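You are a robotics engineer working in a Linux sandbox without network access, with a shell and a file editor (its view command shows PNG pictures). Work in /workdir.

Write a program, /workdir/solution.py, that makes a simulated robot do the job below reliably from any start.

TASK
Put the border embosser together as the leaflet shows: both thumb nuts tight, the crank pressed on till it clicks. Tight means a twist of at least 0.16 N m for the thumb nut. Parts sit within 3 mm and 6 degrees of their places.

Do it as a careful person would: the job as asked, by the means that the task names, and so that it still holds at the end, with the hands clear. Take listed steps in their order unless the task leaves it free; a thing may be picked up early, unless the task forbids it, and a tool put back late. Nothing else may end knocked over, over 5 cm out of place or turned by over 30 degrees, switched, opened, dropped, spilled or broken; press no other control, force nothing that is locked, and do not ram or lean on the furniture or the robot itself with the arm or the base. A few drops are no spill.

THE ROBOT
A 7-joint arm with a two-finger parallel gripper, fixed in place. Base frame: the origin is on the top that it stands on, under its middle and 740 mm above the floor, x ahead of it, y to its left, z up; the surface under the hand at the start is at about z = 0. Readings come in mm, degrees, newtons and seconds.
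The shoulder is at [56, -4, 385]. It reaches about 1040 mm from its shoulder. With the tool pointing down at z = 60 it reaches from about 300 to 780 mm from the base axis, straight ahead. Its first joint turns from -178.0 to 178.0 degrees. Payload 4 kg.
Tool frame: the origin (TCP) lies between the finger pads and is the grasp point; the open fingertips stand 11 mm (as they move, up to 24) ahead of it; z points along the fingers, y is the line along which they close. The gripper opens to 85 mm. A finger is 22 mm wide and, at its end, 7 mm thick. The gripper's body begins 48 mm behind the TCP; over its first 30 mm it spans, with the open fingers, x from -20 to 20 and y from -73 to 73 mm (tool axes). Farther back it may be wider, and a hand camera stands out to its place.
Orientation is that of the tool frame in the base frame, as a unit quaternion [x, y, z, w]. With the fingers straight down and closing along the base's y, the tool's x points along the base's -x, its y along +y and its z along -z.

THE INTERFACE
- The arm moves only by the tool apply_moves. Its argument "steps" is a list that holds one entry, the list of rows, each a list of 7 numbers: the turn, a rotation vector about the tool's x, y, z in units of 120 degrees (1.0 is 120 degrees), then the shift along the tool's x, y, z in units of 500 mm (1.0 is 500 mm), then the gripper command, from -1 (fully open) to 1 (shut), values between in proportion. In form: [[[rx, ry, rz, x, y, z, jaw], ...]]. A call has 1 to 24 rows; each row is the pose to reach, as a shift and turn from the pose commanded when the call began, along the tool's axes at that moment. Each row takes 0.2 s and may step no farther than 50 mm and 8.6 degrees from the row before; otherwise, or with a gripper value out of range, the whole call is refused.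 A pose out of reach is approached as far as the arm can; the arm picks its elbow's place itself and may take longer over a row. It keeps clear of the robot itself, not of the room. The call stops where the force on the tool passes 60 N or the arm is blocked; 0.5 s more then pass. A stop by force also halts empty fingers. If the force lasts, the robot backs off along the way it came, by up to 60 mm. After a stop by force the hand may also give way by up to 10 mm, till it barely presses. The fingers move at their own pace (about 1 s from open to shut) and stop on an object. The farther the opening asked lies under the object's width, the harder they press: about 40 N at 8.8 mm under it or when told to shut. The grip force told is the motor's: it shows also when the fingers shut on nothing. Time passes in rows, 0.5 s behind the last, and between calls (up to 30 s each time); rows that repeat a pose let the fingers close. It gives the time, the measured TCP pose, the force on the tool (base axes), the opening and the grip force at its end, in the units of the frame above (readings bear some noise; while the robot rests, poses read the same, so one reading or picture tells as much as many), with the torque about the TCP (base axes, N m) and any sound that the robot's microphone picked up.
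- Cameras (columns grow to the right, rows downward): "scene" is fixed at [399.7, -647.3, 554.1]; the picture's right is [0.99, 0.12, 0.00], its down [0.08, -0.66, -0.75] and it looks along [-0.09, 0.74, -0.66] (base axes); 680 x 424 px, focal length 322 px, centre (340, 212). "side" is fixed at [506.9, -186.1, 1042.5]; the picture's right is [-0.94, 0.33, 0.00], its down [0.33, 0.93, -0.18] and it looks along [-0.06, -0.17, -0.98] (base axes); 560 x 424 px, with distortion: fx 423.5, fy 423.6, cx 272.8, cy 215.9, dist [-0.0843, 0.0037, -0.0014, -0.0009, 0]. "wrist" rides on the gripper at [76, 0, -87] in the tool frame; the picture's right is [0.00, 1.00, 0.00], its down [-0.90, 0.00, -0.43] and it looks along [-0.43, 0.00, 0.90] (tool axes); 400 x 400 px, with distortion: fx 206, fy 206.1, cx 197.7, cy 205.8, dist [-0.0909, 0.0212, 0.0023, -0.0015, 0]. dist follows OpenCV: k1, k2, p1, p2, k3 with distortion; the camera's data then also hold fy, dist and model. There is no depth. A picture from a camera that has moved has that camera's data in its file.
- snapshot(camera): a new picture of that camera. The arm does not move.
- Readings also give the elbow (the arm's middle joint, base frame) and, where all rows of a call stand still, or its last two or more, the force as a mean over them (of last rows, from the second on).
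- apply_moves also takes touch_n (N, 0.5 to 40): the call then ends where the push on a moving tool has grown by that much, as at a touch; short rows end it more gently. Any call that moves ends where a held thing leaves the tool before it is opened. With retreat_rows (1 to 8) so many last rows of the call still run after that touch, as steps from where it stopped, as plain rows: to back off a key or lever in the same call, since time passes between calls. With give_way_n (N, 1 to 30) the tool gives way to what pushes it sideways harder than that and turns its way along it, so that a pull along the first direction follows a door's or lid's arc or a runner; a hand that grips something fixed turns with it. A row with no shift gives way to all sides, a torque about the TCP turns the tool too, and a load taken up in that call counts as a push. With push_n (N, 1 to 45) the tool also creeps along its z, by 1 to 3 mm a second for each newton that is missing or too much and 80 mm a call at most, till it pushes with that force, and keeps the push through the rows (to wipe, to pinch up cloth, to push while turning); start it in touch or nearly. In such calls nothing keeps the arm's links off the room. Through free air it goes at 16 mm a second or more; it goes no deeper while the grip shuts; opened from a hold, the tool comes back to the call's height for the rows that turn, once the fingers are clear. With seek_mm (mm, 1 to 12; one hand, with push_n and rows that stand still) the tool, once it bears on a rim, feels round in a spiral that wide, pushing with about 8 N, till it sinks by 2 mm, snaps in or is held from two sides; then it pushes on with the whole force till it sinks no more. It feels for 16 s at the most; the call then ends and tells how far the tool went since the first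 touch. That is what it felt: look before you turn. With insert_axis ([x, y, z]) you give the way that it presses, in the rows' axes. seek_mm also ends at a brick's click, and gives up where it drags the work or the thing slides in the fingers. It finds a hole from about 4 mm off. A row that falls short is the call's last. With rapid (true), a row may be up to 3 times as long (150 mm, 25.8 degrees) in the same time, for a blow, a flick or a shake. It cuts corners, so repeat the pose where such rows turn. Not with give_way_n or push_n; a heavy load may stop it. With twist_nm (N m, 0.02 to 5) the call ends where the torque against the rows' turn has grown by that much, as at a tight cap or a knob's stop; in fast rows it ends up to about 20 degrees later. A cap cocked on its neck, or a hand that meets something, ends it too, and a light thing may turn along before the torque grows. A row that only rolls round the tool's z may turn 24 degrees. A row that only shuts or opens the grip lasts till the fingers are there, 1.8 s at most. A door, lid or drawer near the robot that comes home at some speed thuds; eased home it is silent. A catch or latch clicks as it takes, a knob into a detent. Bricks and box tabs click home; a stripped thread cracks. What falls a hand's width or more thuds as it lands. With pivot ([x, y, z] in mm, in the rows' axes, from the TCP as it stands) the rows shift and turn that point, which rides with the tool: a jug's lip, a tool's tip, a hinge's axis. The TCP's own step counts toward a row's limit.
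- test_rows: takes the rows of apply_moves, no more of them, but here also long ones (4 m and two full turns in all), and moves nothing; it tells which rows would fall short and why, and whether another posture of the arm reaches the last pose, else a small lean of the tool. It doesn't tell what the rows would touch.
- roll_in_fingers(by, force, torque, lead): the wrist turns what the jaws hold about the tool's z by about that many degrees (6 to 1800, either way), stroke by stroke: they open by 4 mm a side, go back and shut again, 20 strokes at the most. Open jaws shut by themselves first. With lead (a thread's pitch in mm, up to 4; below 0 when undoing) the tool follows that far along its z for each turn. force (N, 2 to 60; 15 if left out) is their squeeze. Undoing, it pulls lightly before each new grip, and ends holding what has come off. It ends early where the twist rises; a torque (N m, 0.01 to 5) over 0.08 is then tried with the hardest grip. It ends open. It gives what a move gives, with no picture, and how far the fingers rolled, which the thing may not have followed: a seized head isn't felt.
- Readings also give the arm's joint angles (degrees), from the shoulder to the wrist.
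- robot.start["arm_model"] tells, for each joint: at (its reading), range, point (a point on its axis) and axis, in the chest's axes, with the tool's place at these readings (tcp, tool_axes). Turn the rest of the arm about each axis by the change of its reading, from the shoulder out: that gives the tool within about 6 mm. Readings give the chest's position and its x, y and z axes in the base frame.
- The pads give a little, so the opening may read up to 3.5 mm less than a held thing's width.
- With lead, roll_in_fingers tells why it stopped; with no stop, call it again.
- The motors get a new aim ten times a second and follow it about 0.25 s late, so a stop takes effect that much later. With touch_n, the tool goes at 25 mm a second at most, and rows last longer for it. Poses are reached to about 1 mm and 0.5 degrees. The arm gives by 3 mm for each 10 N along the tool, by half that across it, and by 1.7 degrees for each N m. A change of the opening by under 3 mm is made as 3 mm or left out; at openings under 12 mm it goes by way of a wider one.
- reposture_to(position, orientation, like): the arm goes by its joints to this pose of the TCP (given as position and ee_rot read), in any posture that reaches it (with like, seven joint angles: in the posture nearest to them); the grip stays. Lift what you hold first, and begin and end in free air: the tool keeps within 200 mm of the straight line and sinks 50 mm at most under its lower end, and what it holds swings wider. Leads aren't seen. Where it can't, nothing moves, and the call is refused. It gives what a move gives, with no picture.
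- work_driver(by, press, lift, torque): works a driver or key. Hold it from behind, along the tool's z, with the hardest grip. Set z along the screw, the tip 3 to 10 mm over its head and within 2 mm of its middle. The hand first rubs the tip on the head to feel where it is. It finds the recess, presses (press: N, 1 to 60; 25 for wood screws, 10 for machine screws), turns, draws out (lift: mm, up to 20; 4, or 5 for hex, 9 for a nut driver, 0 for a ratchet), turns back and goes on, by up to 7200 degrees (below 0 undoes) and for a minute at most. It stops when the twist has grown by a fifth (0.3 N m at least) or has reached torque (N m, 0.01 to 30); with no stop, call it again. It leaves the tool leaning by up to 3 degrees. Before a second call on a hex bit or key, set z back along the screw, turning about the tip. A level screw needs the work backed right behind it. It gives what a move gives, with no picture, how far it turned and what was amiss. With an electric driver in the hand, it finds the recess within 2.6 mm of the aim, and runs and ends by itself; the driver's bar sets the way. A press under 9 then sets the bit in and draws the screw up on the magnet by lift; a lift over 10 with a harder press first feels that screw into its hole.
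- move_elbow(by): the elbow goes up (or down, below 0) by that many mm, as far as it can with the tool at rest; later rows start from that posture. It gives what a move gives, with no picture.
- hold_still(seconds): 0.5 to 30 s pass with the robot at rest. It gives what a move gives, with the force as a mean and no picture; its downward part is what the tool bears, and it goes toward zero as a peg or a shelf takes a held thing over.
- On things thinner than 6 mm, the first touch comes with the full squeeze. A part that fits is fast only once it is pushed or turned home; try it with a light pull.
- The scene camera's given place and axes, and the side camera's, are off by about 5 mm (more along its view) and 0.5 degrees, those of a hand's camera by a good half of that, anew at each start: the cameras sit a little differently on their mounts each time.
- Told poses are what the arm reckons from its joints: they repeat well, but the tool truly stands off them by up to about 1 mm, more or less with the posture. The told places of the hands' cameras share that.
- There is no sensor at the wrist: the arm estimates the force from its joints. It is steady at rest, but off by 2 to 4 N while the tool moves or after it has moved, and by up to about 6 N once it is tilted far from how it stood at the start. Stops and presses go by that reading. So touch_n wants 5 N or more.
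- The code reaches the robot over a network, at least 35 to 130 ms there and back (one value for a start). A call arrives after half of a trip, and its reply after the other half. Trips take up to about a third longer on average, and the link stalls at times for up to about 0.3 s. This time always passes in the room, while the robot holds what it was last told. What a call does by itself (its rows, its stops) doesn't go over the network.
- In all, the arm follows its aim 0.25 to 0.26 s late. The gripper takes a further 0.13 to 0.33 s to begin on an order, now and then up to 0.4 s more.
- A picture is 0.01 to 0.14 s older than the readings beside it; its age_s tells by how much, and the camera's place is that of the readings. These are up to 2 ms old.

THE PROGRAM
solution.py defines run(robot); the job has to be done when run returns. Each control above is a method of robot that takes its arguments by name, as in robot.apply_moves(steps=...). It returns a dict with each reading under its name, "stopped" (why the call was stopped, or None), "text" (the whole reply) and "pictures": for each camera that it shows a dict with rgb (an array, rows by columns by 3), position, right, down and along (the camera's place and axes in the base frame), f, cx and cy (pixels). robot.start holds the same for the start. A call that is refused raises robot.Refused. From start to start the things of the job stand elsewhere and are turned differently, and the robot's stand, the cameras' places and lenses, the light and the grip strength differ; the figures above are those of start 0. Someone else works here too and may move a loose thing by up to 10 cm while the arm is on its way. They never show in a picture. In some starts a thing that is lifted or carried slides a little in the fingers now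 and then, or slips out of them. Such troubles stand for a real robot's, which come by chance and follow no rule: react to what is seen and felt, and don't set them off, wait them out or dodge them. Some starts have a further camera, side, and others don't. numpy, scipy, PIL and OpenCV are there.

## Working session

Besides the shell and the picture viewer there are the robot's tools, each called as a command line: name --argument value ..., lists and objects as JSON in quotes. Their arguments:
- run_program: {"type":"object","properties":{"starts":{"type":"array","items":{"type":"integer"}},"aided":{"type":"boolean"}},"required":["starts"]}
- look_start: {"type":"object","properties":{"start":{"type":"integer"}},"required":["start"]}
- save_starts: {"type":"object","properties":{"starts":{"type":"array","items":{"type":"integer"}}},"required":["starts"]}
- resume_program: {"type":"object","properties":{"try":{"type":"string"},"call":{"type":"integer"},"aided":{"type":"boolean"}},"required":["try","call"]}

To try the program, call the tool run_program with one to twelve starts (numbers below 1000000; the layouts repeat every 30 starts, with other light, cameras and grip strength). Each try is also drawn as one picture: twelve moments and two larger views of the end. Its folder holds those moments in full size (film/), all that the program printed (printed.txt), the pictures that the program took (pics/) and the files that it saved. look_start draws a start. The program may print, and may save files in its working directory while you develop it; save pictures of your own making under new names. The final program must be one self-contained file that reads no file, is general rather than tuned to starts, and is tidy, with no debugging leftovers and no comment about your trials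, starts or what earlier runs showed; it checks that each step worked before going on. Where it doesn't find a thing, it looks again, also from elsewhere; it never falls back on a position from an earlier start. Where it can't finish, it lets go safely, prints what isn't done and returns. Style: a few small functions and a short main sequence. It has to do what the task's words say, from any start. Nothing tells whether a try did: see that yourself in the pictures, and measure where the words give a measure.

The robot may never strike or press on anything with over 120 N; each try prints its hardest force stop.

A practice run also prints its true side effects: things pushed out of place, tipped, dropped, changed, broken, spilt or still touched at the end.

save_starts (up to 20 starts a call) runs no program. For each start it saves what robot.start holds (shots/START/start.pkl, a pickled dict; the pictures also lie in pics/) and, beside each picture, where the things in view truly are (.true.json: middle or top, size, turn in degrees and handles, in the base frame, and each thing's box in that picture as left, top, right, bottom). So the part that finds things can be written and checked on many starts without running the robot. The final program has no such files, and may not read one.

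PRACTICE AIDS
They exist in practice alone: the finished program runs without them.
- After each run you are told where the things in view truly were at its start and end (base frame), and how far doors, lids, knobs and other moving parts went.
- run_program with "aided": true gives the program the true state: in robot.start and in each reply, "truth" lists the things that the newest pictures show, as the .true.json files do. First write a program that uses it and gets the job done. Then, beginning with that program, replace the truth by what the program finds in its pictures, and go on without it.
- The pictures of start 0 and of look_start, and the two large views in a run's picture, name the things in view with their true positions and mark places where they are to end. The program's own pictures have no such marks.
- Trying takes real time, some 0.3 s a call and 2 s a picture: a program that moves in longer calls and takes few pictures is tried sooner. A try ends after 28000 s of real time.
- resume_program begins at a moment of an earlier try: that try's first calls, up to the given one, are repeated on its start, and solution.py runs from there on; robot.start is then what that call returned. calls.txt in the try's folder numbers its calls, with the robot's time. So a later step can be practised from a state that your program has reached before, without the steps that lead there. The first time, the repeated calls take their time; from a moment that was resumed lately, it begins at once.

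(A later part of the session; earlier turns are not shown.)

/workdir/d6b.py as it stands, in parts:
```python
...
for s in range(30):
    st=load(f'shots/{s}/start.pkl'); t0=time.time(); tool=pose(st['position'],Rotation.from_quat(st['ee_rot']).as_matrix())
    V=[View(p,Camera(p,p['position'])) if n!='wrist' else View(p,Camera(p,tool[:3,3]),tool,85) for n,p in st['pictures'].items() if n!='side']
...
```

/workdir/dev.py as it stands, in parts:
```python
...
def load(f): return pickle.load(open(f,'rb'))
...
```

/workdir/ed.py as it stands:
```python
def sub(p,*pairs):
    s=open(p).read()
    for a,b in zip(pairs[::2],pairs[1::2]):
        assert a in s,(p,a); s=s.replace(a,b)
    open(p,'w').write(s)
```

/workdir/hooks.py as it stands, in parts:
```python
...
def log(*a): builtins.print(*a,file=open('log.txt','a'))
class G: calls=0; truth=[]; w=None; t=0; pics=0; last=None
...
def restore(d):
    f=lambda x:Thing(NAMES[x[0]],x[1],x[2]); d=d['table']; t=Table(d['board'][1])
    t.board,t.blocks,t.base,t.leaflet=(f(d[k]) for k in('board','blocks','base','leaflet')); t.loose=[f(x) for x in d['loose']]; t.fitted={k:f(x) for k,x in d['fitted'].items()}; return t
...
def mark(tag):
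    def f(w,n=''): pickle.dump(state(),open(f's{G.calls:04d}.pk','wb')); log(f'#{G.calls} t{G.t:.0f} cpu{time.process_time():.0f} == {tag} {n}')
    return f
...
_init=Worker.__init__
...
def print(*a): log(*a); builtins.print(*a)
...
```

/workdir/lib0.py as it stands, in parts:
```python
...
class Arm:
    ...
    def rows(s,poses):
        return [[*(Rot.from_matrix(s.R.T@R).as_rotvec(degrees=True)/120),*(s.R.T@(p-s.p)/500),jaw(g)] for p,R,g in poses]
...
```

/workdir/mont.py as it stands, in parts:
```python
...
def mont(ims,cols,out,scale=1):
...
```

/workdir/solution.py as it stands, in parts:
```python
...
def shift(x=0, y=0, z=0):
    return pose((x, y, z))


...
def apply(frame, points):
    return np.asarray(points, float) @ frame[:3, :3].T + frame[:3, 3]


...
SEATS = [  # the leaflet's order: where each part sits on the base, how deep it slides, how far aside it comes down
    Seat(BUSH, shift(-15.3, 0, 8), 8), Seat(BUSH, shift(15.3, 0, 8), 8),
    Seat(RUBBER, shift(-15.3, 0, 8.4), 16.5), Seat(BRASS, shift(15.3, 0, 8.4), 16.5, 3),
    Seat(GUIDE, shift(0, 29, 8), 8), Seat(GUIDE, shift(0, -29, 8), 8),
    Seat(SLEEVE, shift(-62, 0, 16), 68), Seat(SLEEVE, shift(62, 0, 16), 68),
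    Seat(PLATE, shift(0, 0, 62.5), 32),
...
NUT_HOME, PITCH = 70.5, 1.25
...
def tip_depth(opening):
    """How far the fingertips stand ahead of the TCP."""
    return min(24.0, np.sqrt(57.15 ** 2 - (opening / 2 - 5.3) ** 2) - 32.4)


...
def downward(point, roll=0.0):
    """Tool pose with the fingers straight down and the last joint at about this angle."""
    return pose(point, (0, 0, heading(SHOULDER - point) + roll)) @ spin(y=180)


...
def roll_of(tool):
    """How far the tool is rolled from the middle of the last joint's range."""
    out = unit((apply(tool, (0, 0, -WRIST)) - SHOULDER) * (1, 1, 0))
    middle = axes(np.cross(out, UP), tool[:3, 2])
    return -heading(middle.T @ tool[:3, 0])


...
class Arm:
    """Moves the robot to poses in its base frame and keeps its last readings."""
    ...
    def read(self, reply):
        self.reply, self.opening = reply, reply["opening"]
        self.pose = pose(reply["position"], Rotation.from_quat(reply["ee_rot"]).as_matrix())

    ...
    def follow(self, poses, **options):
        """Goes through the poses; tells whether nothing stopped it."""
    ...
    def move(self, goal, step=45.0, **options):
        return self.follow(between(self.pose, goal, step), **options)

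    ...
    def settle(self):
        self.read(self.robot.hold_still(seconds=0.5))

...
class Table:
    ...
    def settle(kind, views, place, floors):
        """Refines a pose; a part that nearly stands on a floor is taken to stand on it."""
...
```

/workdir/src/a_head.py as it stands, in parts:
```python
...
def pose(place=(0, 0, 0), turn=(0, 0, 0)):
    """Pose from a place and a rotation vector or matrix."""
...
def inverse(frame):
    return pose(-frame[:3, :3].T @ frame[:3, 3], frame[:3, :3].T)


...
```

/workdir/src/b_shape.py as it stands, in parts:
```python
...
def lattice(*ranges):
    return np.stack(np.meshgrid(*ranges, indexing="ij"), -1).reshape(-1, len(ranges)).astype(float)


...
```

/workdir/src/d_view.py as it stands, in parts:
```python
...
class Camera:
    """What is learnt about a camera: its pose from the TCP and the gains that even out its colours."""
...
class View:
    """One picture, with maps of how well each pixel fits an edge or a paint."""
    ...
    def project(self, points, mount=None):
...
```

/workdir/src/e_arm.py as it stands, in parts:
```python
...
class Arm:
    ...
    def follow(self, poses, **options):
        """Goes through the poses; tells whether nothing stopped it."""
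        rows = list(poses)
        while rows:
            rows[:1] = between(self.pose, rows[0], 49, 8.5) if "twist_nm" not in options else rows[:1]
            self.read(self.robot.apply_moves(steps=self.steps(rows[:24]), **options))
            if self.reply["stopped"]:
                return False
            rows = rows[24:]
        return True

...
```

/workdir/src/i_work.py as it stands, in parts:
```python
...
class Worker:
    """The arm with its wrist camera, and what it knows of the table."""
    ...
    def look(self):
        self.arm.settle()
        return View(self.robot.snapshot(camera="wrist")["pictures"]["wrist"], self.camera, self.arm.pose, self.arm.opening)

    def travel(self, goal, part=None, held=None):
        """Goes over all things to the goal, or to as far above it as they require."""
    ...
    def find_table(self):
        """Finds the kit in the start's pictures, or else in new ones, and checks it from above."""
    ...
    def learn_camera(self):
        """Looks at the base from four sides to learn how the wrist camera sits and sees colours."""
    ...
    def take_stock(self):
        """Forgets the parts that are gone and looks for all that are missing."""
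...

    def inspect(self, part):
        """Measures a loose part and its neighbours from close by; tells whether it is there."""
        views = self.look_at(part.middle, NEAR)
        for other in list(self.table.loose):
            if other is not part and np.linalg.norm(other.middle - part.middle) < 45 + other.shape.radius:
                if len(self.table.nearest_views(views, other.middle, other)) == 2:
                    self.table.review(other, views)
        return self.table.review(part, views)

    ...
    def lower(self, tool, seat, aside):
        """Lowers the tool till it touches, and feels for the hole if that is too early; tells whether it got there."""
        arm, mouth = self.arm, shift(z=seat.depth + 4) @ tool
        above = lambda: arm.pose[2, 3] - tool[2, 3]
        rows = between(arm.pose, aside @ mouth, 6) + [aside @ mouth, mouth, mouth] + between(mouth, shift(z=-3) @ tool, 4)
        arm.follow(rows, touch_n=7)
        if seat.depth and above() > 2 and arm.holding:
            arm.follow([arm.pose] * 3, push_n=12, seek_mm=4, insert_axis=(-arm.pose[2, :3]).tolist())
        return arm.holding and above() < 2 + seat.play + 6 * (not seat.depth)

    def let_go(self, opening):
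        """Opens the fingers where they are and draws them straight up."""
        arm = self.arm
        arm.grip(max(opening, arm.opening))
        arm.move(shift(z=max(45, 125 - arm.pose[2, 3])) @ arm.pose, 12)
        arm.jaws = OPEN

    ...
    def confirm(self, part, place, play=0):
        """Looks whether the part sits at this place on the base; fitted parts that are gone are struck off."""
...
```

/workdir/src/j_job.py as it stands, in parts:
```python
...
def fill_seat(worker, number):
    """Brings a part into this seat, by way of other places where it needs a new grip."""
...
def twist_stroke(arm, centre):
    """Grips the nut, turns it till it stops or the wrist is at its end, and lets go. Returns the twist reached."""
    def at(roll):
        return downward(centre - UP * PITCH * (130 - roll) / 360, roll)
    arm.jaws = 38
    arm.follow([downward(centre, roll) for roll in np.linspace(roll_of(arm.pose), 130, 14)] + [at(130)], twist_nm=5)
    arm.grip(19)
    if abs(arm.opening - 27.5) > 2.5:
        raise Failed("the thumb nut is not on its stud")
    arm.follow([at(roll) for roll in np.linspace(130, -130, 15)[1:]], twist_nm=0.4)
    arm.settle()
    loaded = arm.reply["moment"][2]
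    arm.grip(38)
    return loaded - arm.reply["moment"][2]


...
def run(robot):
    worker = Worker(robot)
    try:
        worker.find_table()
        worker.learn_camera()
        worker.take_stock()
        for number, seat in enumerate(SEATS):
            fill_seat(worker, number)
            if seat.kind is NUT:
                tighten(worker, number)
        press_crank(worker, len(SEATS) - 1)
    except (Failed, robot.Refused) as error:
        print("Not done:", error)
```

```bash
cd /workdir && cat > res.py <<'E'
# usage: python3 res.py RUN CALL [extra.py]  -> solution.py that resumes from the saved state
import sys,glob,pickle,base64,os
run,call=sys.argv[1],int(sys.argv[2])
f=f'runs/{run}/s{call:04d}.pk'
d=pickle.load(open(f,'rb')) if os.path.exists(f) else pickle.load(open(f'runs/{run}/v{call:04d}.pk','rb'))['state']
src=''.join(open(f).read() for f in sorted(glob.glob('src/[a-w]_*.py'))+['hooks.py'])
src+=f'''
import base64
ST=pickle.loads(base64.b64decode({base64.b64encode(pickle.dumps(d))!r}))
G.calls={call}
def _rinit(s,robot):
    s.robot,s.arm=robot,Arm(robot); G.w=s
    pic=robot.snapshot(camera='wrist')['pictures']['wrist']
    class R: start=dict(robot.start,pictures=dict(wrist=pic))
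    arm=s.arm; _init(s,R); s.robot,s.arm=robot,arm
    s.camera.mount,s.camera.gains,s.arm.jaws,s.table=ST['mount'],ST['gains'],ST['jaws'],restore(ST)
Worker.__init__=_rinit
Worker.get_ready=lambda s:None
'''
for x in sys.argv[3:]: src+=open(x).read()
open('solution.py','w').write(src)
E
python3 - <<'E'
from ed import sub
sub('src/i_work.py','''        if seat.depth and above() > 2 and arm.holding:''','''        if seat.depth and above() > 4 + seat.play and arm.holding:''',
'''        return arm.holding and above() < 2 + seat.play + 6 * (not seat.depth)''','''        return arm.holding and above() < 4 + seat.play + 4 * (not seat.depth)''',
'''    def inspect(self, part):''','''    def get_ready(self):
        self.find_table()
        self.learn_camera()
        self.take_stock()

    def inspect(self, part):''')
sub('src/j_job.py','''    arm.follow([at(roll) for roll in np.linspace(130, -130, 15)[1:]], twist_nm=0.4)
    arm.settle()
    loaded = arm.reply["moment"][2]
''','''    arm.follow([at(roll) for roll in np.linspace(130, -115, 14)[1:]], twist_nm=0.4)
    arm.follow([at(roll_of(arm.pose) - turn) for turn in range(3, 19, 3)])
    loaded = arm.reply["moment"][2]
''','''        worker.find_table()
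        worker.learn_camera()
        worker.take_stock()
        for number, seat in enumerate(SEATS):
            fill_seat(worker, number)
''','''        worker.get_ready()
        for number, seat in enumerate(SEATS):
            if number not in worker.table.fitted:
                fill_seat(worker, number)
''')
E
cat > x1.py <<'E'
def tighten(worker, number):
    mark('tighten')(worker,number)
    table, arm = worker.table, worker.arm
    nut, home = table.fitted[number], shift(SEATS[number].place[0, 3], 0, NUT_HOME)
    centre = apply(table.base.pose @ home, (0, 0, 4.5 + tip_depth(28)))
    worker.travel(downward(centre))
    arm.jaws = 38
    arm.move(downward(centre), 10, touch_n=8)
    for _ in range(16): twist_stroke(arm, centre)
    worker.let_go(38)
    worker.confirm(nut, home)
E
python3 res.py 018_start22 515 x1.py; grep -n "== " runs/018_start22/log.txt | tail -3; sed -n 510,520p runs/018_start22/calls.txt | cut -c1-150
```

```text
91:#450 t559 cpu69 == fill_seat 10
99:#483 t616 cpu73 == fill_seat 11
107:#515 t652 cpu76 == tighten 11
510 648.9 s hold_still
511 648.9 s snapshot
512 649.0 s test_rows
513 650.7 s apply_moves
514 651.8 s hold_still
515 651.8 s snapshot
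516 652.6 s test_rows
517 654.3 s apply_moves
518 656.1 s apply_moves
519 659.6 s apply_moves
520 661.2 s apply_moves
```

```bash
cd /workdir && cat >> x1.py <<'E'
_low=Worker.lower
def low(s,tool,seat,aside):
    r=_low(s,tool,seat,aside)
    if seat is SEATS[-1]:
        arm=s.arm
        for f in (5,10,15,20,25,30,35):
            arm.follow([arm.pose]*8,push_n=f); log(G.calls,'push',f,arm.pose[:3,3]-tool[:3,3],arm.reply['wrist_force'],arm.reply['text'][-400:].replace('\n',' | '))
        s.look()
    return r
Worker.lower=low
E
python3 res.py 018_start22 515 x1.py
```

```text
(no output)
```

resume_program --try "018_start22" --call 515 --aided true

```text
start 22: the program ran to its end; ended at 674 s after 12 calls; force stops 0; side effects: roll nut1 is still touched; picture: runs/019_start22/film.png
truly, at the start (base frame, mm): bronze bush middle [641.0, -232.0, 16.0], turned 46.0 degrees; bronze bush middle [324.0, 270.0, 16.0], turned -84.0 degrees; bronze bush middle [560.0, -78.0, 16.0], turned 51.0 degrees; bronze bush middle [286.0, 299.0, 16.0], turned -81.0 degrees; brass pattern roller middle [410.0, -62.0, 51.0], turned -165.0 degrees; rubber roller middle [370.0, 74.0, 42.0], turned 140.0 degrees; strip guide middle [615.0, -205.0, 34.0], turned 115.0 degrees; spacer sleeve middle [668.0, -145.0, 31.0], turned 135.0 degrees; strip guide middle [255.0, 156.0, 34.0], turned 155.0 degrees; spacer sleeve middle [315.0, 209.0, 31.0], turned 135.0 degrees; bridge plate middle [535.0, 76.0, 22.0], turned 135.0 degrees; thumb nut middle [724.0, -65.0, 15.0], turned -81.0 degrees; thumb nut middle [604.0, 132.0, 15.0], turned -140.0 degrees; hand crank middle [655.0, 70.0, 17.0], turned 145.0 degrees
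truly, at the end (base frame, mm): bronze bush middle [453.0, 14.0, 79.0], turned 56.0 degrees; bronze bush middle [474.0, -7.0, 25.0], turned -143.0 degrees; bronze bush middle [474.0, -7.0, 79.0], turned 61.0 degrees; bronze bush middle [453.0, 14.0, 25.0], turned -159.0 degrees; brass pattern roller middle [453.0, 14.0, 60.0], turned 179.0 degrees; rubber roller middle [475.0, -7.0, 51.0], turned 125.0 degrees; strip guide middle [484.0, 24.0, 42.0], turned 135.0 degrees; spacer sleeve middle [420.0, 47.0, 47.0], turned 150.0 degrees; strip guide middle [443.0, -17.0, 42.0], turned 135.0 degrees; spacer sleeve middle [508.0, -40.0, 47.0], turned 90.0 degrees; bridge plate middle [463.0, 3.0, 75.0], turned 135.0 degrees; thumb nut middle [724.0, -65.0, 15.0], turned -81.0 degrees; thumb nut middle [507.0, -40.0, 92.0], turned -59.0 degrees; hand crank middle [655.0, 70.0, 17.0], turned 145.0 degrees; embosser base middle [464.0, 4.0, 50.0], turned 135.0 degrees; border embosser board middle [499.0, 39.0, 13.0], turned 135.0 degrees
Not done: row 1 steps farther than a row can; nothing moved
```

```bash
cd /workdir && cat runs/019_start22/log.txt | cut -c1-250; tail -14 runs/019_start22/calls.txt | cut -c1-150
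```

```text
#516 t0 cpu1 == tighten 11
  #524 stroke twist -0.02 roll -134
  #527 REFUSED apply_moves row 1 steps farther than a row can; nothing moved
Not done: row 1 steps farther than a row can; nothing moved
#527 t674 cpu1 end
513 650.7 s apply_moves
514 651.8 s hold_still
515 651.8 s snapshot
516 651.9 s snapshot
517 652.0 s test_rows
518 653.8 s apply_moves
519 655.5 s apply_moves
520 659.0 s apply_moves
521 660.6 s apply_moves
522 664.3 s apply_moves
523 666.1 s apply_moves
524 668.0 s apply_moves
525 672.4 s apply_moves
526 674.2 s apply_moves
```

```bash
cd /workdir && python3 - <<'E'
from ed import sub
sub('src/e_arm.py',''' 49, 8.5) if "twist_nm" not in options else rows[:1]''',''' 49, 8.5)''')
E
python3 res.py 018_start22 515 x1.py
```

```text
(no output)
```

resume_program --try "018_start22" --call 515 --aided true

```text
start 22: the program ran to its end; ended at 1541 s after 569 calls; force stops 0; side effects: pressed on wallx- with the arm or base; picture: runs/020_start22/film.png
truly, at the start (base frame, mm): bronze bush middle [641.0, -232.0, 16.0], turned 46.0 degrees; bronze bush middle [324.0, 270.0, 16.0], turned -84.0 degrees; bronze bush middle [560.0, -78.0, 16.0], turned 51.0 degrees; bronze bush middle [286.0, 299.0, 16.0], turned -81.0 degrees; brass pattern roller middle [410.0, -62.0, 51.0], turned -165.0 degrees; rubber roller middle [370.0, 74.0, 42.0], turned 140.0 degrees; strip guide middle [615.0, -205.0, 34.0], turned 115.0 degrees; spacer sleeve middle [668.0, -145.0, 31.0], turned 135.0 degrees; strip guide middle [255.0, 156.0, 34.0], turned 155.0 degrees; spacer sleeve middle [315.0, 209.0, 31.0], turned 135.0 degrees; bridge plate middle [535.0, 76.0, 22.0], turned 135.0 degrees; thumb nut middle [724.0,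 -65.0, 15.0], turned -81.0 degrees; thumb nut middle [604.0, 132.0, 15.0], turned -140.0 degrees; hand crank middle [655.0, 70.0, 17.0], turned 145.0 degrees
truly, at the end (base frame, mm): bronze bush middle [453.0, 14.0, 79.0], turned 56.0 degrees; bronze bush middle [475.0, -7.0, 79.0], turned 61.0 degrees; brass pattern roller middle [454.0, 14.0, 60.0], turned 179.0 degrees; rubber roller middle [475.0, -7.0, 51.0], turned 125.0 degrees; strip guide middle [485.0, 24.0, 42.0], turned 135.0 degrees; spacer sleeve middle [421.0, 48.0, 47.0], turned 149.0 degrees; strip guide middle [443.0, -17.0, 42.0], turned 135.0 degrees; spacer sleeve middle [508.0, -40.0, 47.0], turned 90.0 degrees; bridge plate middle [464.0, 3.0, 74.0], turned 135.0 degrees; thumb nut middle [421.0, 48.0, 85.0], turned -147.0 degrees; thumb nut middle [508.0, -40.0, 85.0], turned 67.0 degrees; hand crank middle [440.0, 28.0, 114.0], turned 135.0 degrees; embosser base middle [464.0, 4.0, 50.0], turned 135.0 degrees; border embosser board middle [499.0, 39.0, 13.0], turned 135.0 degrees; border embosser leaflet middle [348.0, -245.0, 133.0], turned 143.0 degrees
```

```bash
cd /workdir && cat runs/020_start22/log.txt | grep -v "the torque grew" | cut -c1-420
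```

```text
#516 t0 cpu0 == tighten 11
  #524 stroke twist 0.01 roll -133
  #529 stroke twist 0.11 roll -133
  #534 stroke twist 0.09 roll -133
  #539 stroke twist 0.07 roll -133
  #544 stroke twist 0.07 roll -133
  #549 stroke twist 0.03 roll -133
  #554 stroke twist -0.03 roll -46
  #559 stroke twist -0.03 roll -133
  #564 stroke twist 0.41 roll -133
  #569 stroke twist 0.22 roll 68
  #574 stroke twist 0.15 roll 107
  #579 stroke twist 0.19 roll -133
  #584 stroke twist 0.20 roll 92
  #589 stroke twist 0.28 roll 28
  #594 stroke twist 0.20 roll 105
  #599 stroke twist 0.25 roll 108
  #609 sits True [-0.  -0.5  0.2] s0.24  [err [-0.2 -0.1  0.5] t0] base 0.43
#609 t859 cpu2 == fill_seat 12
  #617 review NUT [-233.5 -135.1    7. ] t0 s0.34 [err [-0.3 -0.   0. ] t0] 
  plan seat cost 0.1 w28 tip [0.  0.  3.5] lean 0/0 gaps 7/7
  #624 FAILED in pick: the fingers did not close on the thumb nut; pos [724.9 -64.3  35.9] op 19.2
  #634 review NUT [-254.2 -134.8    3.5] t93 s-0.34 [err [-37.8  57.2  -3.5] t0] REJECTED
#634 t890 cpu5 == stock 
  #682 review NUT [-320.9 -119.3    7. ] t0 s0.44 [err [0.4 0.3 0. ] t0] 
  stock: CRANK [ -88.6 -181.     9.5] t93 s0.48; NUT [-320.9 -119.3    7. ] t0 s0.44; MISSING [] leaflet [-81.6 165.3  -8.2]
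  #690 review NUT [-320.9 -119.3    7. ] t0 s0.44 [err [0.3 0.2 0. ] t0] 
  plan seat cost 0.8 w28 tip [0.  0.  3.5] lean 7/7 gaps 7/7
  #697 picked off [-0.  0. -0.] op 28.0 31.8
  #703 held change [-0.7  0.1  0.1] 0.1  [err [-1.1  0.2  0.4] t0]
  #704 lower True [0.7 0.1 4.9]
  #714 GONE NUT [-62.    0.   85.7] t0 s0.24 [err [0.4 0.  8.7] t0]
  #714 sits False [ 0.5 -2.1  6.1] s-0.38  [err [-43.4  -2.5  62.7] t0] base 0.34
  #722 review NUT [ 60.1 -24.3   7. ] t0 s0.00 [err [-24.9  13.4 -16. ] t0] REJECTED
#722 t978 cpu15 == stock 
  #770 review NUT [ 33.2 -31.7  23. ] t0 s0.48 [err [-0.1 -0.4 -0. ] t0] 
  #778 review NUT [ 474.2 -268.7    6.1] t91 s-0.15 [err [-146.1  478.6  -16.9] t0] REJECTED
  #786 review NUT [-61.2   1.5  77.5] t0 s0.34 [err [-0.5 -0.4  0.5] t0] 
  stock: CRANK [ -88.  -181.4    9.5] t93 s0.48; NUT [ 33.2 -31.7  23. ] t0 s0.48; NUT [-61.2   1.5  77.5] t0 s0.34; MISSING [] leaflet [-81.6 165.3  -8.2]
  #794 review NUT [ 33.3 -31.8  23. ] t0 s0.48 [err [-0.1 -0.3  0. ] t0] 
  plan seat cost 7.6 w28 tip [-8.   0.   4.5] lean 14/14 gaps 2.5/7
  #801 picked off [0.5 0.  0.4] op 28.0 31.6
  #807 held change [-0.4  0.1  0.2] 0.1  [err [-0.8 -0.1 -0.2] t0]
  #808 lower True [-0.9 -0.3 -0.5]
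  #818 sits True [-0.3 -0.   0.1] s0.44  [err [0.5 0.4 0.7] t0] base 0.42
#818 t1083 cpu28 == tighten 12
  #826 stroke twist -0.05 roll -133
  #831 stroke twist 0.00 roll -133
  #836 stroke twist -0.07 roll -133
  #841 stroke twist 0.27 roll -133
  #846 stroke twist 0.17 roll -134
  #851 stroke twist -0.11 roll -133
  #856 stroke twist 0.03 roll -133
  #861 stroke twist -0.15 roll -133
  #866 stroke twist 0.24 roll -88
  #871 stroke twist 0.14 roll 108
  #876 stroke twist 0.28 roll -133
  #881 stroke twist 0.21 roll 105
  #886 stroke twist 0.19 roll 55
  #891 stroke twist 0.16 roll 101
  #896 stroke twist 0.20 roll -119
  #901 stroke twist 0.20 roll 107
  #911 sits True [-0.1 -0.3  0.1] s0.24  [err [0.5 0.8 0.5] t0] base 0.37
#911 t1288 cpu29 == fill_seat 13
  #919 review CRANK [ -87.9 -181.6    7.7] t96 s0.51 [err [-0.  -0.1 -1.3] t90] 
  plan stage [ 211.9 -128.4   11.2] t90 cost 7.2 w14 tip [41.  -2.  33.5] lean 12/7 gaps 7/7
  #926 picked off [0.4 0.  0.4] op 14.8 35.2
  #932 held change [-0.   0.1  0.4] 0.1  [err [-0.1 -0.6 -3.2] t84]
  #933 lower True [ 0.1 -0.1 -3.3]
  #943 review CRANK [ 184.6 -140.2    8.4] t102 s0.47 [err [ 0.2 -0.4 -0.6] t90] 
  plan stage [ 192.5 -161.4   11.2] t90 cost 7.9 w14 tip [41.  -2.  32.5] lean 18/7 gaps 4.5/7
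  #951 picked off [-0.3  0.   0.4] op 14.8 31.3
  #957 held change [ 0.3 -0.   0.3] -0.0  [err [ 0.1  0.6 -0.5] t78]
  #958 lower True [ 0.4  0.  -2.3]
  #968 review CRANK [ 162.9 -151.7    9.5] t89 s0.48 [err [-0.4 -0.6  0.5] t90] 
  plan stage [ 120.7 -208.8   11.2] t90 cost 6.6 w14 tip [41.  -2.  32.5] lean 13/14 gaps 7/7
  #975 picked off [ 0.7  0.  -0. ] op 14.8 29.3
  #981 held change [-0.1  0.1 -1.2] -0.0  [err [-1.   1.   1.1] t91]
  #982 lower True [0.1 0.5 0.9]
  #992 review CRANK [ 136.7 -184.6    9.1] t83 s0.48 [err [0.5 0.  1.1] t84] 
  plan stage [   9.  -185.5    0. ] t0 cost 8.2 w14 tip [41.   4.  24.5] lean 55/28 gaps 7/7
  #994 apply_moves {}  {'the forearm leant on something, up to 51 N': '', 'hardest press of base, trunk or arm so far': '51 N'} F [2.7, -0.5, 1.1]
  #995 hold_still {}  {'the forearm leant on something, up to 51 N': '', 'hardest press of base, trunk or arm so far': '51 N'} F [2.8, -0.4, 0.9]
  #997 apply_moves {} stopped in row 2: the arm was blocked (forearm on something outside); the commanded pose i {'the forearm leant on something, up to 80 N': '', 'hardest press of base, trunk or arm so far': '79 N', 'stops so far': 1} F [1.6, -0.9, 0.4]
  #998 apply_moves {'touch_n': 8} stopped in row 6: the arm was blocked (forearm on something outside); the commanded pose i {'the forearm leant on something, up to 73 N': '', 'hardest press of base, trunk or arm so far': '79 N', 'stops so far': 2} F [2.0, 1.1, -0.6]
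  #998 FAILED in pick: the fingers met something above the hand crank; pos [475.3 220.6  70.6] op 28.5
  #999 apply_moves {}  {'the forearm leant on something, up to 5 N': '', 'hardest press of base, trunk or arm so far': '79 N', 'stops so far': 2} F [2.2, -0.4, 0.7]
  #1000 apply_moves {}  {'the forearm leant on something, up to 17 N': '', 'hardest press of base, trunk or arm so far': '79 N', 'stops so far': 2} F [2.1, -0.4, 1.0]
  #1002 apply_moves {}  {'hardest press of base, trunk or arm so far': '79 N', 'stops so far': 2} F [2.1, 0.3, 0.6]
  #1003 hold_still {}  {'hardest press of base, trunk or arm so far': '79 N', 'stops so far': 2} F [2.1, 0.4, 0.6]
  #1006 apply_moves {}  {'hardest press of base, trunk or arm so far': '79 N', 'stops so far': 2} F [1.0, 0.1, 0.3]
  #1007 hold_still {}  {'hardest press of base, trunk or arm so far': '79 N', 'stops so far': 2} F [1.0, 0.3, 0.5]
  #1008 review CRANK [ 136.5 -184.3    9.3] t83 s0.49 [err [ 0.4 -0.3  1.3] t84] 
  plan stage [   9.  -185.5    0. ] t0 cost 7.9 w14 tip [41.   2.  28.5] lean 55/28 gaps 7/7
  #1010 apply_moves {}  {'the forearm leant on something, up to 48 N': '', 'hardest press of base, trunk or arm so far': '79 N', 'stops so far': 2} F [2.4, -0.3, 2.2]
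  #1011 hold_still {} the arm was blocked (forearm on something outside); the commanded pose is now the measured {'the forearm leant on something, up to 63 N': '', 'hardest press of base, trunk or arm so far': '79 N', 'stops so far': 3} F [1.0, -0.2, 0.8]
  #1013 apply_moves {} stopped in row 3: the arm was blocked (forearm on something outside); the commanded pose i {'the forearm leant on something, up to 64 N': '', 'hardest press of base, trunk or arm so far': '79 N', 'stops so far': 4} F [2.0, 0.1, 1.2]
  #1014 apply_moves {'touch_n': 8} stopped in row 6: the arm was blocked (forearm on something outside); the commanded pose i {'the forearm leant on something, up to 78 N': '', 'hardest press of base, trunk or arm so far': '79 N', 'stops so far': 5} F [1.8, -1.5, 1.8]
  #1014 FAILED in pick: the fingers met something above the hand crank; pos [481.2 211.9  71.5] op 28.0
  #1015 apply_moves {}  {'hardest press of base, trunk or arm so far': '79 N', 'stops so far': 5} F [1.8, -1.4, 1.8]
  #1016 apply_moves {}  {'hardest press of base, trunk or arm so far': '79 N', 'stops so far': 5} F [2.2, -0.8, 0.5]
  #1018 apply_moves {}  {'hardest press of base, trunk or arm so far': '79 N', 'stops so far': 5} F [1.6, -0.4, 0.4]
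  #1019 hold_still {}  {'hardest press of base, trunk or arm so far': '79 N', 'stops so far': 5} F [1.7, -0.1, 0.5]
  #1022 apply_moves {}  {'hardest press of base, trunk or arm so far': '79 N', 'stops so far': 5} F [1.1, -0.6, 1.4]
  #1023 hold_still {}  {'hardest press of base, trunk or arm so far': '79 N', 'stops so far': 5} F [1.1, -0.7, 1.2]
  #1024 review CRANK [ 136.8 -184.5    8.7] t83 s0.50 [err [ 0.3 -0.   0.7] t84] 
  plan stage [  -4. -163.    0.] t0 cost 8.2 w14 tip [41.   2.  27.5] lean 48/35 gaps 7/7
  #1026 apply_moves {}  {'hardest press of base, trunk or arm so far': '79 N', 'stops so far': 5} F [2.5, -0.9, 0.9]
  #1027 apply_moves {}  {'hardest press of base, trunk or arm so far': '79 N', 'stops so far': 5} F [1.8, -1.2, 1.8]
  #1028 hold_still {}  {'hardest press of base, trunk or arm so far': '79 N', 'stops so far': 5} F [1.8, -1.1, 1.8]
  #1030 apply_moves {}  {'hardest press of base, trunk or arm so far': '79 N', 'stops so far': 5} F [1.8, -1.1, 1.5]
  #1031 apply_moves {'touch_n': 8}  {'hardest press of base, trunk or arm so far': '79 N', 'stops so far': 5} F [2.5, -1.1, 1.3]
  #1032 apply_moves {}  {'hardest press of base, trunk or arm so far': '79 N', 'stops so far': 5} F [2.6, -0.9, 1.5]
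  #1032 picked off [-0.8  0.  -0.5] op 14.8 29.6
  #1033 apply_moves {}  {'hardest press of base, trunk or arm so far': '79 N', 'stops so far': 5} F [2.7, -0.7, 0.0]
  #1035 apply_moves {}  {'hardest press of base, trunk or arm so far': '79 N', 'stops so far': 5} F [1.1, -0.5, 1.2]
  #1036 apply_moves {'touch_n': 8}  {'hardest press of base, trunk or arm so far': '79 N', 'stops so far': 5} F [1.0, -0.7, 2.4]
  #1037 hold_still {}  {'hardest press of base, trunk or arm so far': '79 N', 'stops so far': 5} F [1.0, -0.8, 2.2]
  #1038 held change [-0.1  0.2 -0.3] -0.0  [err [ 0.4 -0.8  0.3] t2]
  #1039 apply_moves {'touch_n': 7}  {'hardest press of base, trunk or arm so far': '79 N', 'stops so far': 5} F [0.8, -1.2, 7.2]
  #1039 lower True [ 0.1  0.7 -0.4]
  #1040 apply_moves {}  {'hardest press of base, trunk or arm so far': '79 N', 'stops so far': 5} F [1.5, -0.9, 3.2]
  #1041 apply_moves {}  {'hardest press of base, trunk or arm so far': '79 N', 'stops so far': 5} F [0.6, -0.4, 1.0]
  #1042 apply_moves {}  {'hardest press of base, trunk or arm so far': '79 N', 'stops so far': 5} F [1.1, -0.4, 1.8]
  #1043 reposture_to {}  {'hardest press of base, trunk or arm so far': '79 N', 'stops so far': 5} F [1.8, 0.0, 1.0]
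  #1045 apply_moves {}  {'hardest press of base, trunk or arm so far': '79 N', 'stops so far': 5} F [0.9, 0.0, 0.8]
  #1046 hold_still {}  {'hardest press of base, trunk or arm so far': '79 N', 'stops so far': 5} F [0.9, 0.1, 0.8]
  #1049 apply_moves {}  {'hardest press of base, trunk or arm so far': '79 N', 'stops so far': 5} F [1.7, 1.3, 0.8]
  #1050 hold_still {}  {'hardest press of base, trunk or arm so far': '79 N', 'stops so far': 5} F [1.4, 0.9, 0.7]
  #1051 review CRANK [  16.6 -162.9   23.2] t0 s0.46 [err [-0.1 -0.3  0.2] t0] 
  plan seat cost 1.2 w20 tip [0.  0.  1.5] lean 0/0 gaps 7/7
  #1053 apply_moves {}  {'hardest press of base, trunk or arm so far': '79 N', 'stops so far': 5} F [2.0, -0.4, 0.2]
  #1054 hold_still {}  {'hardest press of base, trunk or arm so far': '79 N', 'stops so far': 5} F [1.9, -0.5, 0.2]
  #1056 apply_moves {}  {'hardest press of base, trunk or arm so far': '79 N', 'stops so far': 5} F [1.4, -0.4, 0.6]
  #1057 apply_moves {'touch_n': 8}  {'hardest press of base, trunk or arm so far': '79 N', 'stops so far': 5} F [0.6, 0.2, 1.6]
  #1058 apply_moves {}  {'hardest press of base, trunk or arm so far': '79 N', 'stops so far': 5} F [0.7, 0.2, 1.8]
  #1058 picked off [0.  0.  0.4] op 20.0 29.0
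  #1059 apply_moves {}  {'hardest press of base, trunk or arm so far': '79 N', 'stops so far': 5} F [1.1, 0.6, -0.1]
  #1061 apply_moves {}  {'hardest press of base, trunk or arm so far': '79 N', 'stops so far': 5} F [1.2, 0.0, 0.3]
  #1062 apply_moves {'touch_n': 8}  {'hardest press of base, trunk or arm so far': '79 N', 'stops so far': 5} F [1.3, 0.3, 0.9]
  #1063 hold_still {}  {'hardest press of base, trunk or arm so far': '79 N', 'stops so far': 5} F [1.2, 0.2, 1.0]
  #1064 held change [-0.1 -0.6 -0.8] -0.2  [err [-0.1  0.1  0.4] t0]
  #1065 apply_moves {'touch_n': 7} stopped in row 10: the force on the tool changed by as much as was asked; the commanded po {'hardest press of base, trunk or arm so far': '79 N', 'stops so far': 5} F [1.5, 0.2, 1.3]
  #1065 lower True [0.1 0.7 4.2]
  #1066 apply_moves {'push_n': 5}  {'hardest press of base, trunk or arm so far': '79 N', 'stops so far': 5} F [1.4, 0.1, 5.5]
1066 push 5 [-0.2  0.8  4.1] [1.4, 0.1, 5.5] rce: [1.74, 0.15, 4.51] | moment: [-0.06, 0.15, 0.17] | opening: 20.0 | finger_force: 29.3 | joint angles: [8.5, 38.8, 8.8, 117.2, -12.4, 24.7, -35.0] | elbow: [323.1, 34.0, 711.9] | joints allow a turn about the tool's z of: [190.0, -290.0] | chest position: [0.1, -0.1, 384.9] | chest axes: [[1.0, 0.0, 0.0001], [0.0, 1.0, 0.0], [-0.0001, 0.0, 1.0]] | hardest press of base
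  #1067 apply_moves {'push_n': 10}  {'hardest press of base, trunk or arm so far': '79 N', 'stops so far': 5} F [1.5, -0.1, 9.9]
1067 push 10 [-0.1  0.9  4.1] [1.5, -0.1, 9.9] rce: [0.84, 0.02, 9.36] | moment: [-0.04, 0.18, 0.15] | opening: 20.0 | finger_force: 29.2 | joint angles: [8.5, 38.8, 8.7, 117.3, -12.4, 24.5, -35.0] | elbow: [321.9, 34.0, 712.0] | joints allow a turn about the tool's z of: [190.0, -290.0] | chest position: [0.1, -0.1, 384.9] | chest axes: [[1.0, 0.0, 0.0001], [0.0, 1.0, 0.0], [-0.0001, 0.0, 1.0]] | hardest press of ba
  #1068 apply_moves {'push_n': 15}  {'hardest press of base, trunk or arm so far': '79 N', 'stops so far': 5} F [0.8, -0.6, 13.5]
1068 push 15 [0.  0.9 3.3] [0.8, -0.6, 13.5] : [0.82, -0.37, 13.75] | moment: [-0.03, 0.18, 0.17] | opening: 20.0 | finger_force: 29.7 | joint angles: [8.5, 39.0, 8.7, 117.3, -12.5, 24.3, -35.0] | elbow: [323.0, 34.0, 710.9] | joints allow a turn about the tool's z of: [190.0, -290.0] | chest position: [-0.0, -0.1, 384.9] | chest axes: [[1.0, 0.0, 0.0002], [0.0, 1.0, 0.0], [-0.0002, 0.0, 1.0]] | hardest press of base
  #1069 apply_moves {'push_n': 20}  {'hardest press of base, trunk or arm so far': '79 N', 'stops so far': 5} F [0.2, -0.6, 17.5]
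1069 push 20 [ 0.7  0.8 -1.1] [0.2, -0.6, 17.5] : [0.26, -0.54, 17.17] | moment: [-0.07, 0.17, 0.17] | opening: 20.0 | finger_force: 28.8 | joint angles: [8.3, 39.6, 8.5, 117.2, -12.6, 23.8, -34.9] | elbow: [327.0, 34.0, 708.0] | joints allow a turn about the tool's z of: [190.0, -290.0] | chest position: [-0.0, -0.1, 384.9] | chest axes: [[1.0, 0.0, 0.0002], [0.0, 1.0, 0.0], [-0.0002, 0.0, 1.0]] | hardest press of b
  #1070 apply_moves {'push_n': 25}  {'hardest press of base, trunk or arm so far': '79 N', 'stops so far': 5} F [-1.2, -0.4, 24.5]
1070 push 25 [ 0.9  0.8 -1.3] [-1.2, -0.4, 24.5] e: [-1.06, -0.57, 24.1] | moment: [-0.1, 0.26, 0.11] | opening: 20.0 | finger_force: 29.4 | joint angles: [8.4, 39.7, 8.6, 117.2, -12.6, 23.8, -35.0] | elbow: [327.0, 34.0, 708.0] | joints allow a turn about the tool's z of: [190.0, -290.0] | chest position: [-0.0, -0.1, 384.9] | chest axes: [[1.0, 0.0, 0.0004], [0.0, 1.0, 0.0], [-0.0004, 0.0, 1.0]] | hardest press of 
  #1071 apply_moves {'push_n': 30}  {'hardest press of base, trunk or arm so far': '79 N', 'stops so far': 5} F [-1.8, -0.8, 31.3]
1071 push 30 [ 0.9  0.8 -1.5] [-1.8, -0.8, 31.3] : [-1.45, -0.78, 29.57] | moment: [-0.15, 0.34, 0.1] | opening: 20.0 | finger_force: 28.7 | joint angles: [8.5, 39.7, 8.7, 117.2, -12.6, 23.7, -35.0] | elbow: [327.0, 34.0, 708.0] | joints allow a turn about the tool's z of: [190.0, -290.0] | chest position: [-0.1, -0.1, 384.9] | chest axes: [[1.0, 0.0, 0.0005], [0.0, 1.0, 0.0], [-0.0005, 0.0, 1.0]] | hardest press of 
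  #1072 apply_moves {'push_n': 35}  {'hardest press of base, trunk or arm so far': '79 N', 'stops so far': 5} F [-2.4, -0.9, 34.0]
1072 push 35 [ 0.9  0.9 -1.5] [-2.4, -0.9, 34.0]  [-2.45, -0.87, 34.39] | moment: [-0.16, 0.36, 0.11] | opening: 20.0 | finger_force: 28.8 | joint angles: [8.6, 39.7, 8.7, 117.2, -12.6, 23.7, -35.0] | elbow: [326.9, 35.0, 708.2] | joints allow a turn about the tool's z of: [190.0, -290.0] | chest position: [-0.1, -0.1, 384.9] | chest axes: [[1.0, 0.0, 0.0005], [0.0, 1.0, 0.0], [-0.0005, 0.0, 1.0]] | hardest press of 
  #1073 hold_still {}  {'hardest press of base, trunk or arm so far': '79 N', 'stops so far': 5} F [-2.3, -0.9, 33.7]
  #1075 apply_moves {}  {'hardest press of base, trunk or arm so far': '79 N', 'stops so far': 5} F [1.6, 0.7, 1.2]
  #1076 apply_moves {}  {'hardest press of base, trunk or arm so far': '79 N', 'stops so far': 5} F [0.7, -0.7, 0.4]
  #1078 apply_moves {}  {'hardest press of base, trunk or arm so far': '79 N', 'stops so far': 5} F [0.8, -0.1, -0.4]
  #1079 hold_still {}  {'hardest press of base, trunk or arm so far': '79 N', 'stops so far': 5} F [0.8, -0.2, -0.4]
  #1082 apply_moves {}  {'hardest press of base, trunk or arm so far': '79 N', 'stops so far': 5} F [0.5, -0.5, -0.2]
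  #1083 hold_still {}  {'hardest press of base, trunk or arm so far': '79 N', 'stops so far': 5} F [0.5, -0.6, -0.1]
  #1084 sits True [-1.1  0.7  3.4] s0.33  [err [ 0.8 -0.  -3.6] t0] base 0.43
#1084 t1541 cpu53 == press_crank 13
#1084 t1541 cpu53 end
```

View /workdir/runs/020_start22/film.png

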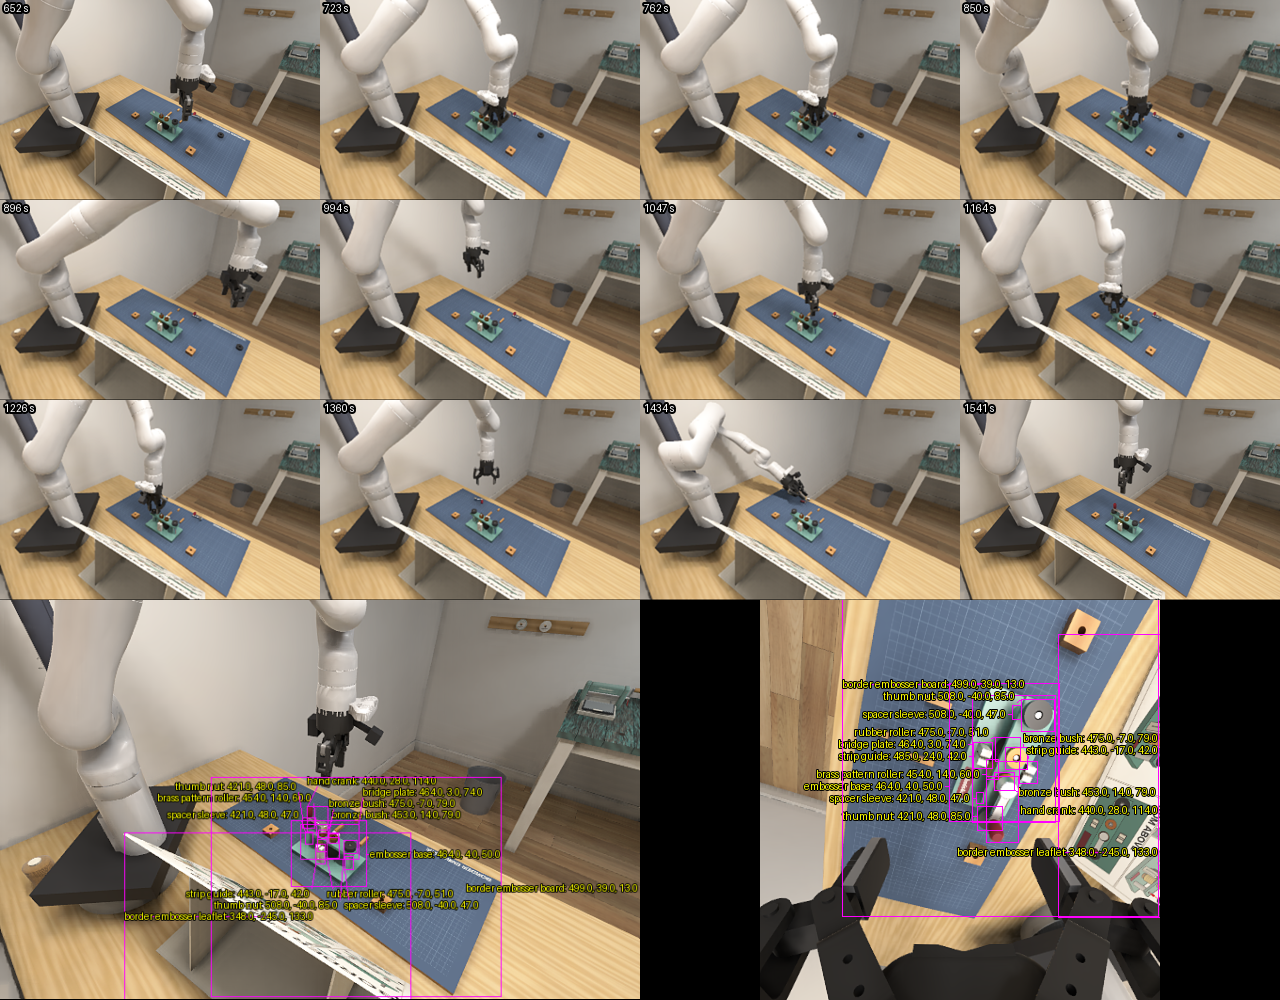

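```bash
cd /workdir && ls shots | tr '\n' ' '; ls shots/22 shots/22/pics; cat mont.py; python3 -c "
import json;d=json.load(open('shots/22/pics/000_scene.true.json'));print(d if isinstance(d,dict) else d[-3:])" | cut -c1-1200
```

```text
0 1 10 11 12 13 14 15 16 17 18 19 2 20 21 22 23 24 25 26 27 28 29 3 4 5 6 7 8 9 shots/22:
pics
start.pkl

shots/22/pics:
000_scene.json
000_scene.png
000_scene.true.json
000_side.json
000_side.png
000_side.true.json
000_wrist.json
000_wrist.png
000_wrist.true.json
import sys,cv2,numpy as np
def mont(ims,cols,out,scale=1):
    ims=[cv2.imread(i) if isinstance(i,str) else i for i in ims]
    ims=[cv2.resize(i,None,fx=scale,fy=scale,interpolation=cv2.INTER_CUBIC if scale>1 else cv2.INTER_AREA) for i in ims]
    h=max(i.shape[0] for i in ims);w=max(i.shape[1] for i in ims)
    rows=(len(ims)+cols-1)//cols
    M=np.zeros((rows*h,cols*w,3),np.uint8)
    for k,i in enumerate(ims):
        M[k//cols*h:k//cols*h+i.shape[0],k%cols*w:k%cols*w+i.shape[1]]=i
    cv2.imwrite(out,M)
if __name__=='__main__':
    mont(sys.argv[4:],int(sys.argv[2]),sys.argv[1],float(sys.argv[3]))
{'time_s': 0.0, 'things': [{'name': 'bronze bush', 'centre': [641.0, -232.0, 16.0], 'size': [22.0, 22.0, 17.0], 'yaw': 46.0, 'tilt': 0, 'foot_top_z': [8.0, 25.0], 'box': [456, 356, 470, 371]}, {'name': 'bronze bush', 'centre': [324.0, 270.0, 16.0], 'size': [22.0, 22.0, 17.0], 'yaw': -84.0, 'tilt': 0, 'foot_top_z': [8.0, 25.0], 'box': [287, 203, 295, 211]}, {'name': 'bronze bush', 'centre': [560.0, -78.0, 16.0], 'size': [22.0, 22.0, 17.0], 'yaw': 51.0, 'tilt': 0, 'foot_top_z': [8.0, 25.0], 'box': [392, 290, 402, 302]}, {'name': 'bronze bush', 'centre': [286.0, 299.0, 16.0], 'size': [22.0, 22.0, 17.0], 'yaw': -81.0, 'tilt': 0, 'foot_top_z': [8.0, 25.0], 'box': [275, 198, 283, 206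]}, {'name': 'brass pattern roller', 'centre': [410.0, -62.0, 51.0], 'size': [30.0, 30.0, 86.0], 'yaw': -165.0, 'tilt': 0, 'foot_top_z': [8.0, 94.0], 'box': [318, 269, 333, 299]}, {'name': 'rubber roller', 'centre': [370.0, 74.0, 42.0], 'size': [30.0, 30.0, 68.0], 'yaw': 140.0, 'tilt': 0, 'foot_top_z': [8.0, 76.0], 'box': [300, 233, 313, 256]}, {'name': 'strip guide', 'centre': [615.0, -205.0, 34.0], 'size': [20.0, 12.0, 52.0], 'yaw': 115.0, 'tilt': 0, 'foot_top_z': [8.0, 60.0], 'box': [436, 332, 454, 359]}, 
```

```bash
cd /workdir && cat > w1.py <<'E'
from dev import *
import json
ims=[]
for s in range(30):
    st=load(f'shots/{s}/start.pkl'); T=json.load(open(f'shots/{s}/pics/000_scene.true.json'))['things']
    b=[t for t in T if t['name']=='embosser base'][0]; bd=[t for t in T if 'board' in t['name']][0]
    F=pose([*b['centre'][:2],0],[0,0,b['yaw']])
    p=st['pictures']['scene']; v=View(p,Camera(p,p['position'])); im=p['rgb'][...,::-1].copy()
    for x,c in ((450,(0,255,0)),(550,(0,255,255)),(650,(0,0,255))):
        for sg in (1,-1):
            P=apply(F,lattice([sg*x],range(-250,451,10),[0]))
            P=P[apply(inverse(v.pose),P)[:,2]>50]
            for q in v.project(P): cv2.circle(im,tuple(np.round(q).astype(int)),1,c,-1)
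    P=apply(F,lattice(range(-700,701,10),[400],[0])); P=P[apply(inverse(v.pose),P)[:,2]>50]
    for q in v.project(P): cv2.circle(im,tuple(np.round(q).astype(int)),1,(255,0,0),-1)
    o=apply(inverse(F),(0,0,0))
    cv2.putText(im,f"{s} robot {o[0]:.0f},{o[1]:.0f}",(3,24),0,.9,(0,0,255),2); ims.append(cv2.resize(im,(400,250),interpolation=cv2.INTER_AREA))
mont(ims[:15],4,'v/a.png'); mont(ims[15:],4,'v/b.png')
E
python3 w1.py
```

```text
Traceback (most recent call last):
  File "/workdir/w1.py", line 6, in <module>
    b=[t for t in T if t['name']=='embosser base'][0]; bd=[t for t in T if 'board' in t['name']][0]
                                                          ~~~~~~~~~~~~~~~~~~~~~~~~~~~~~~~~~~~~~~^^^
IndexError: list index out of range
```

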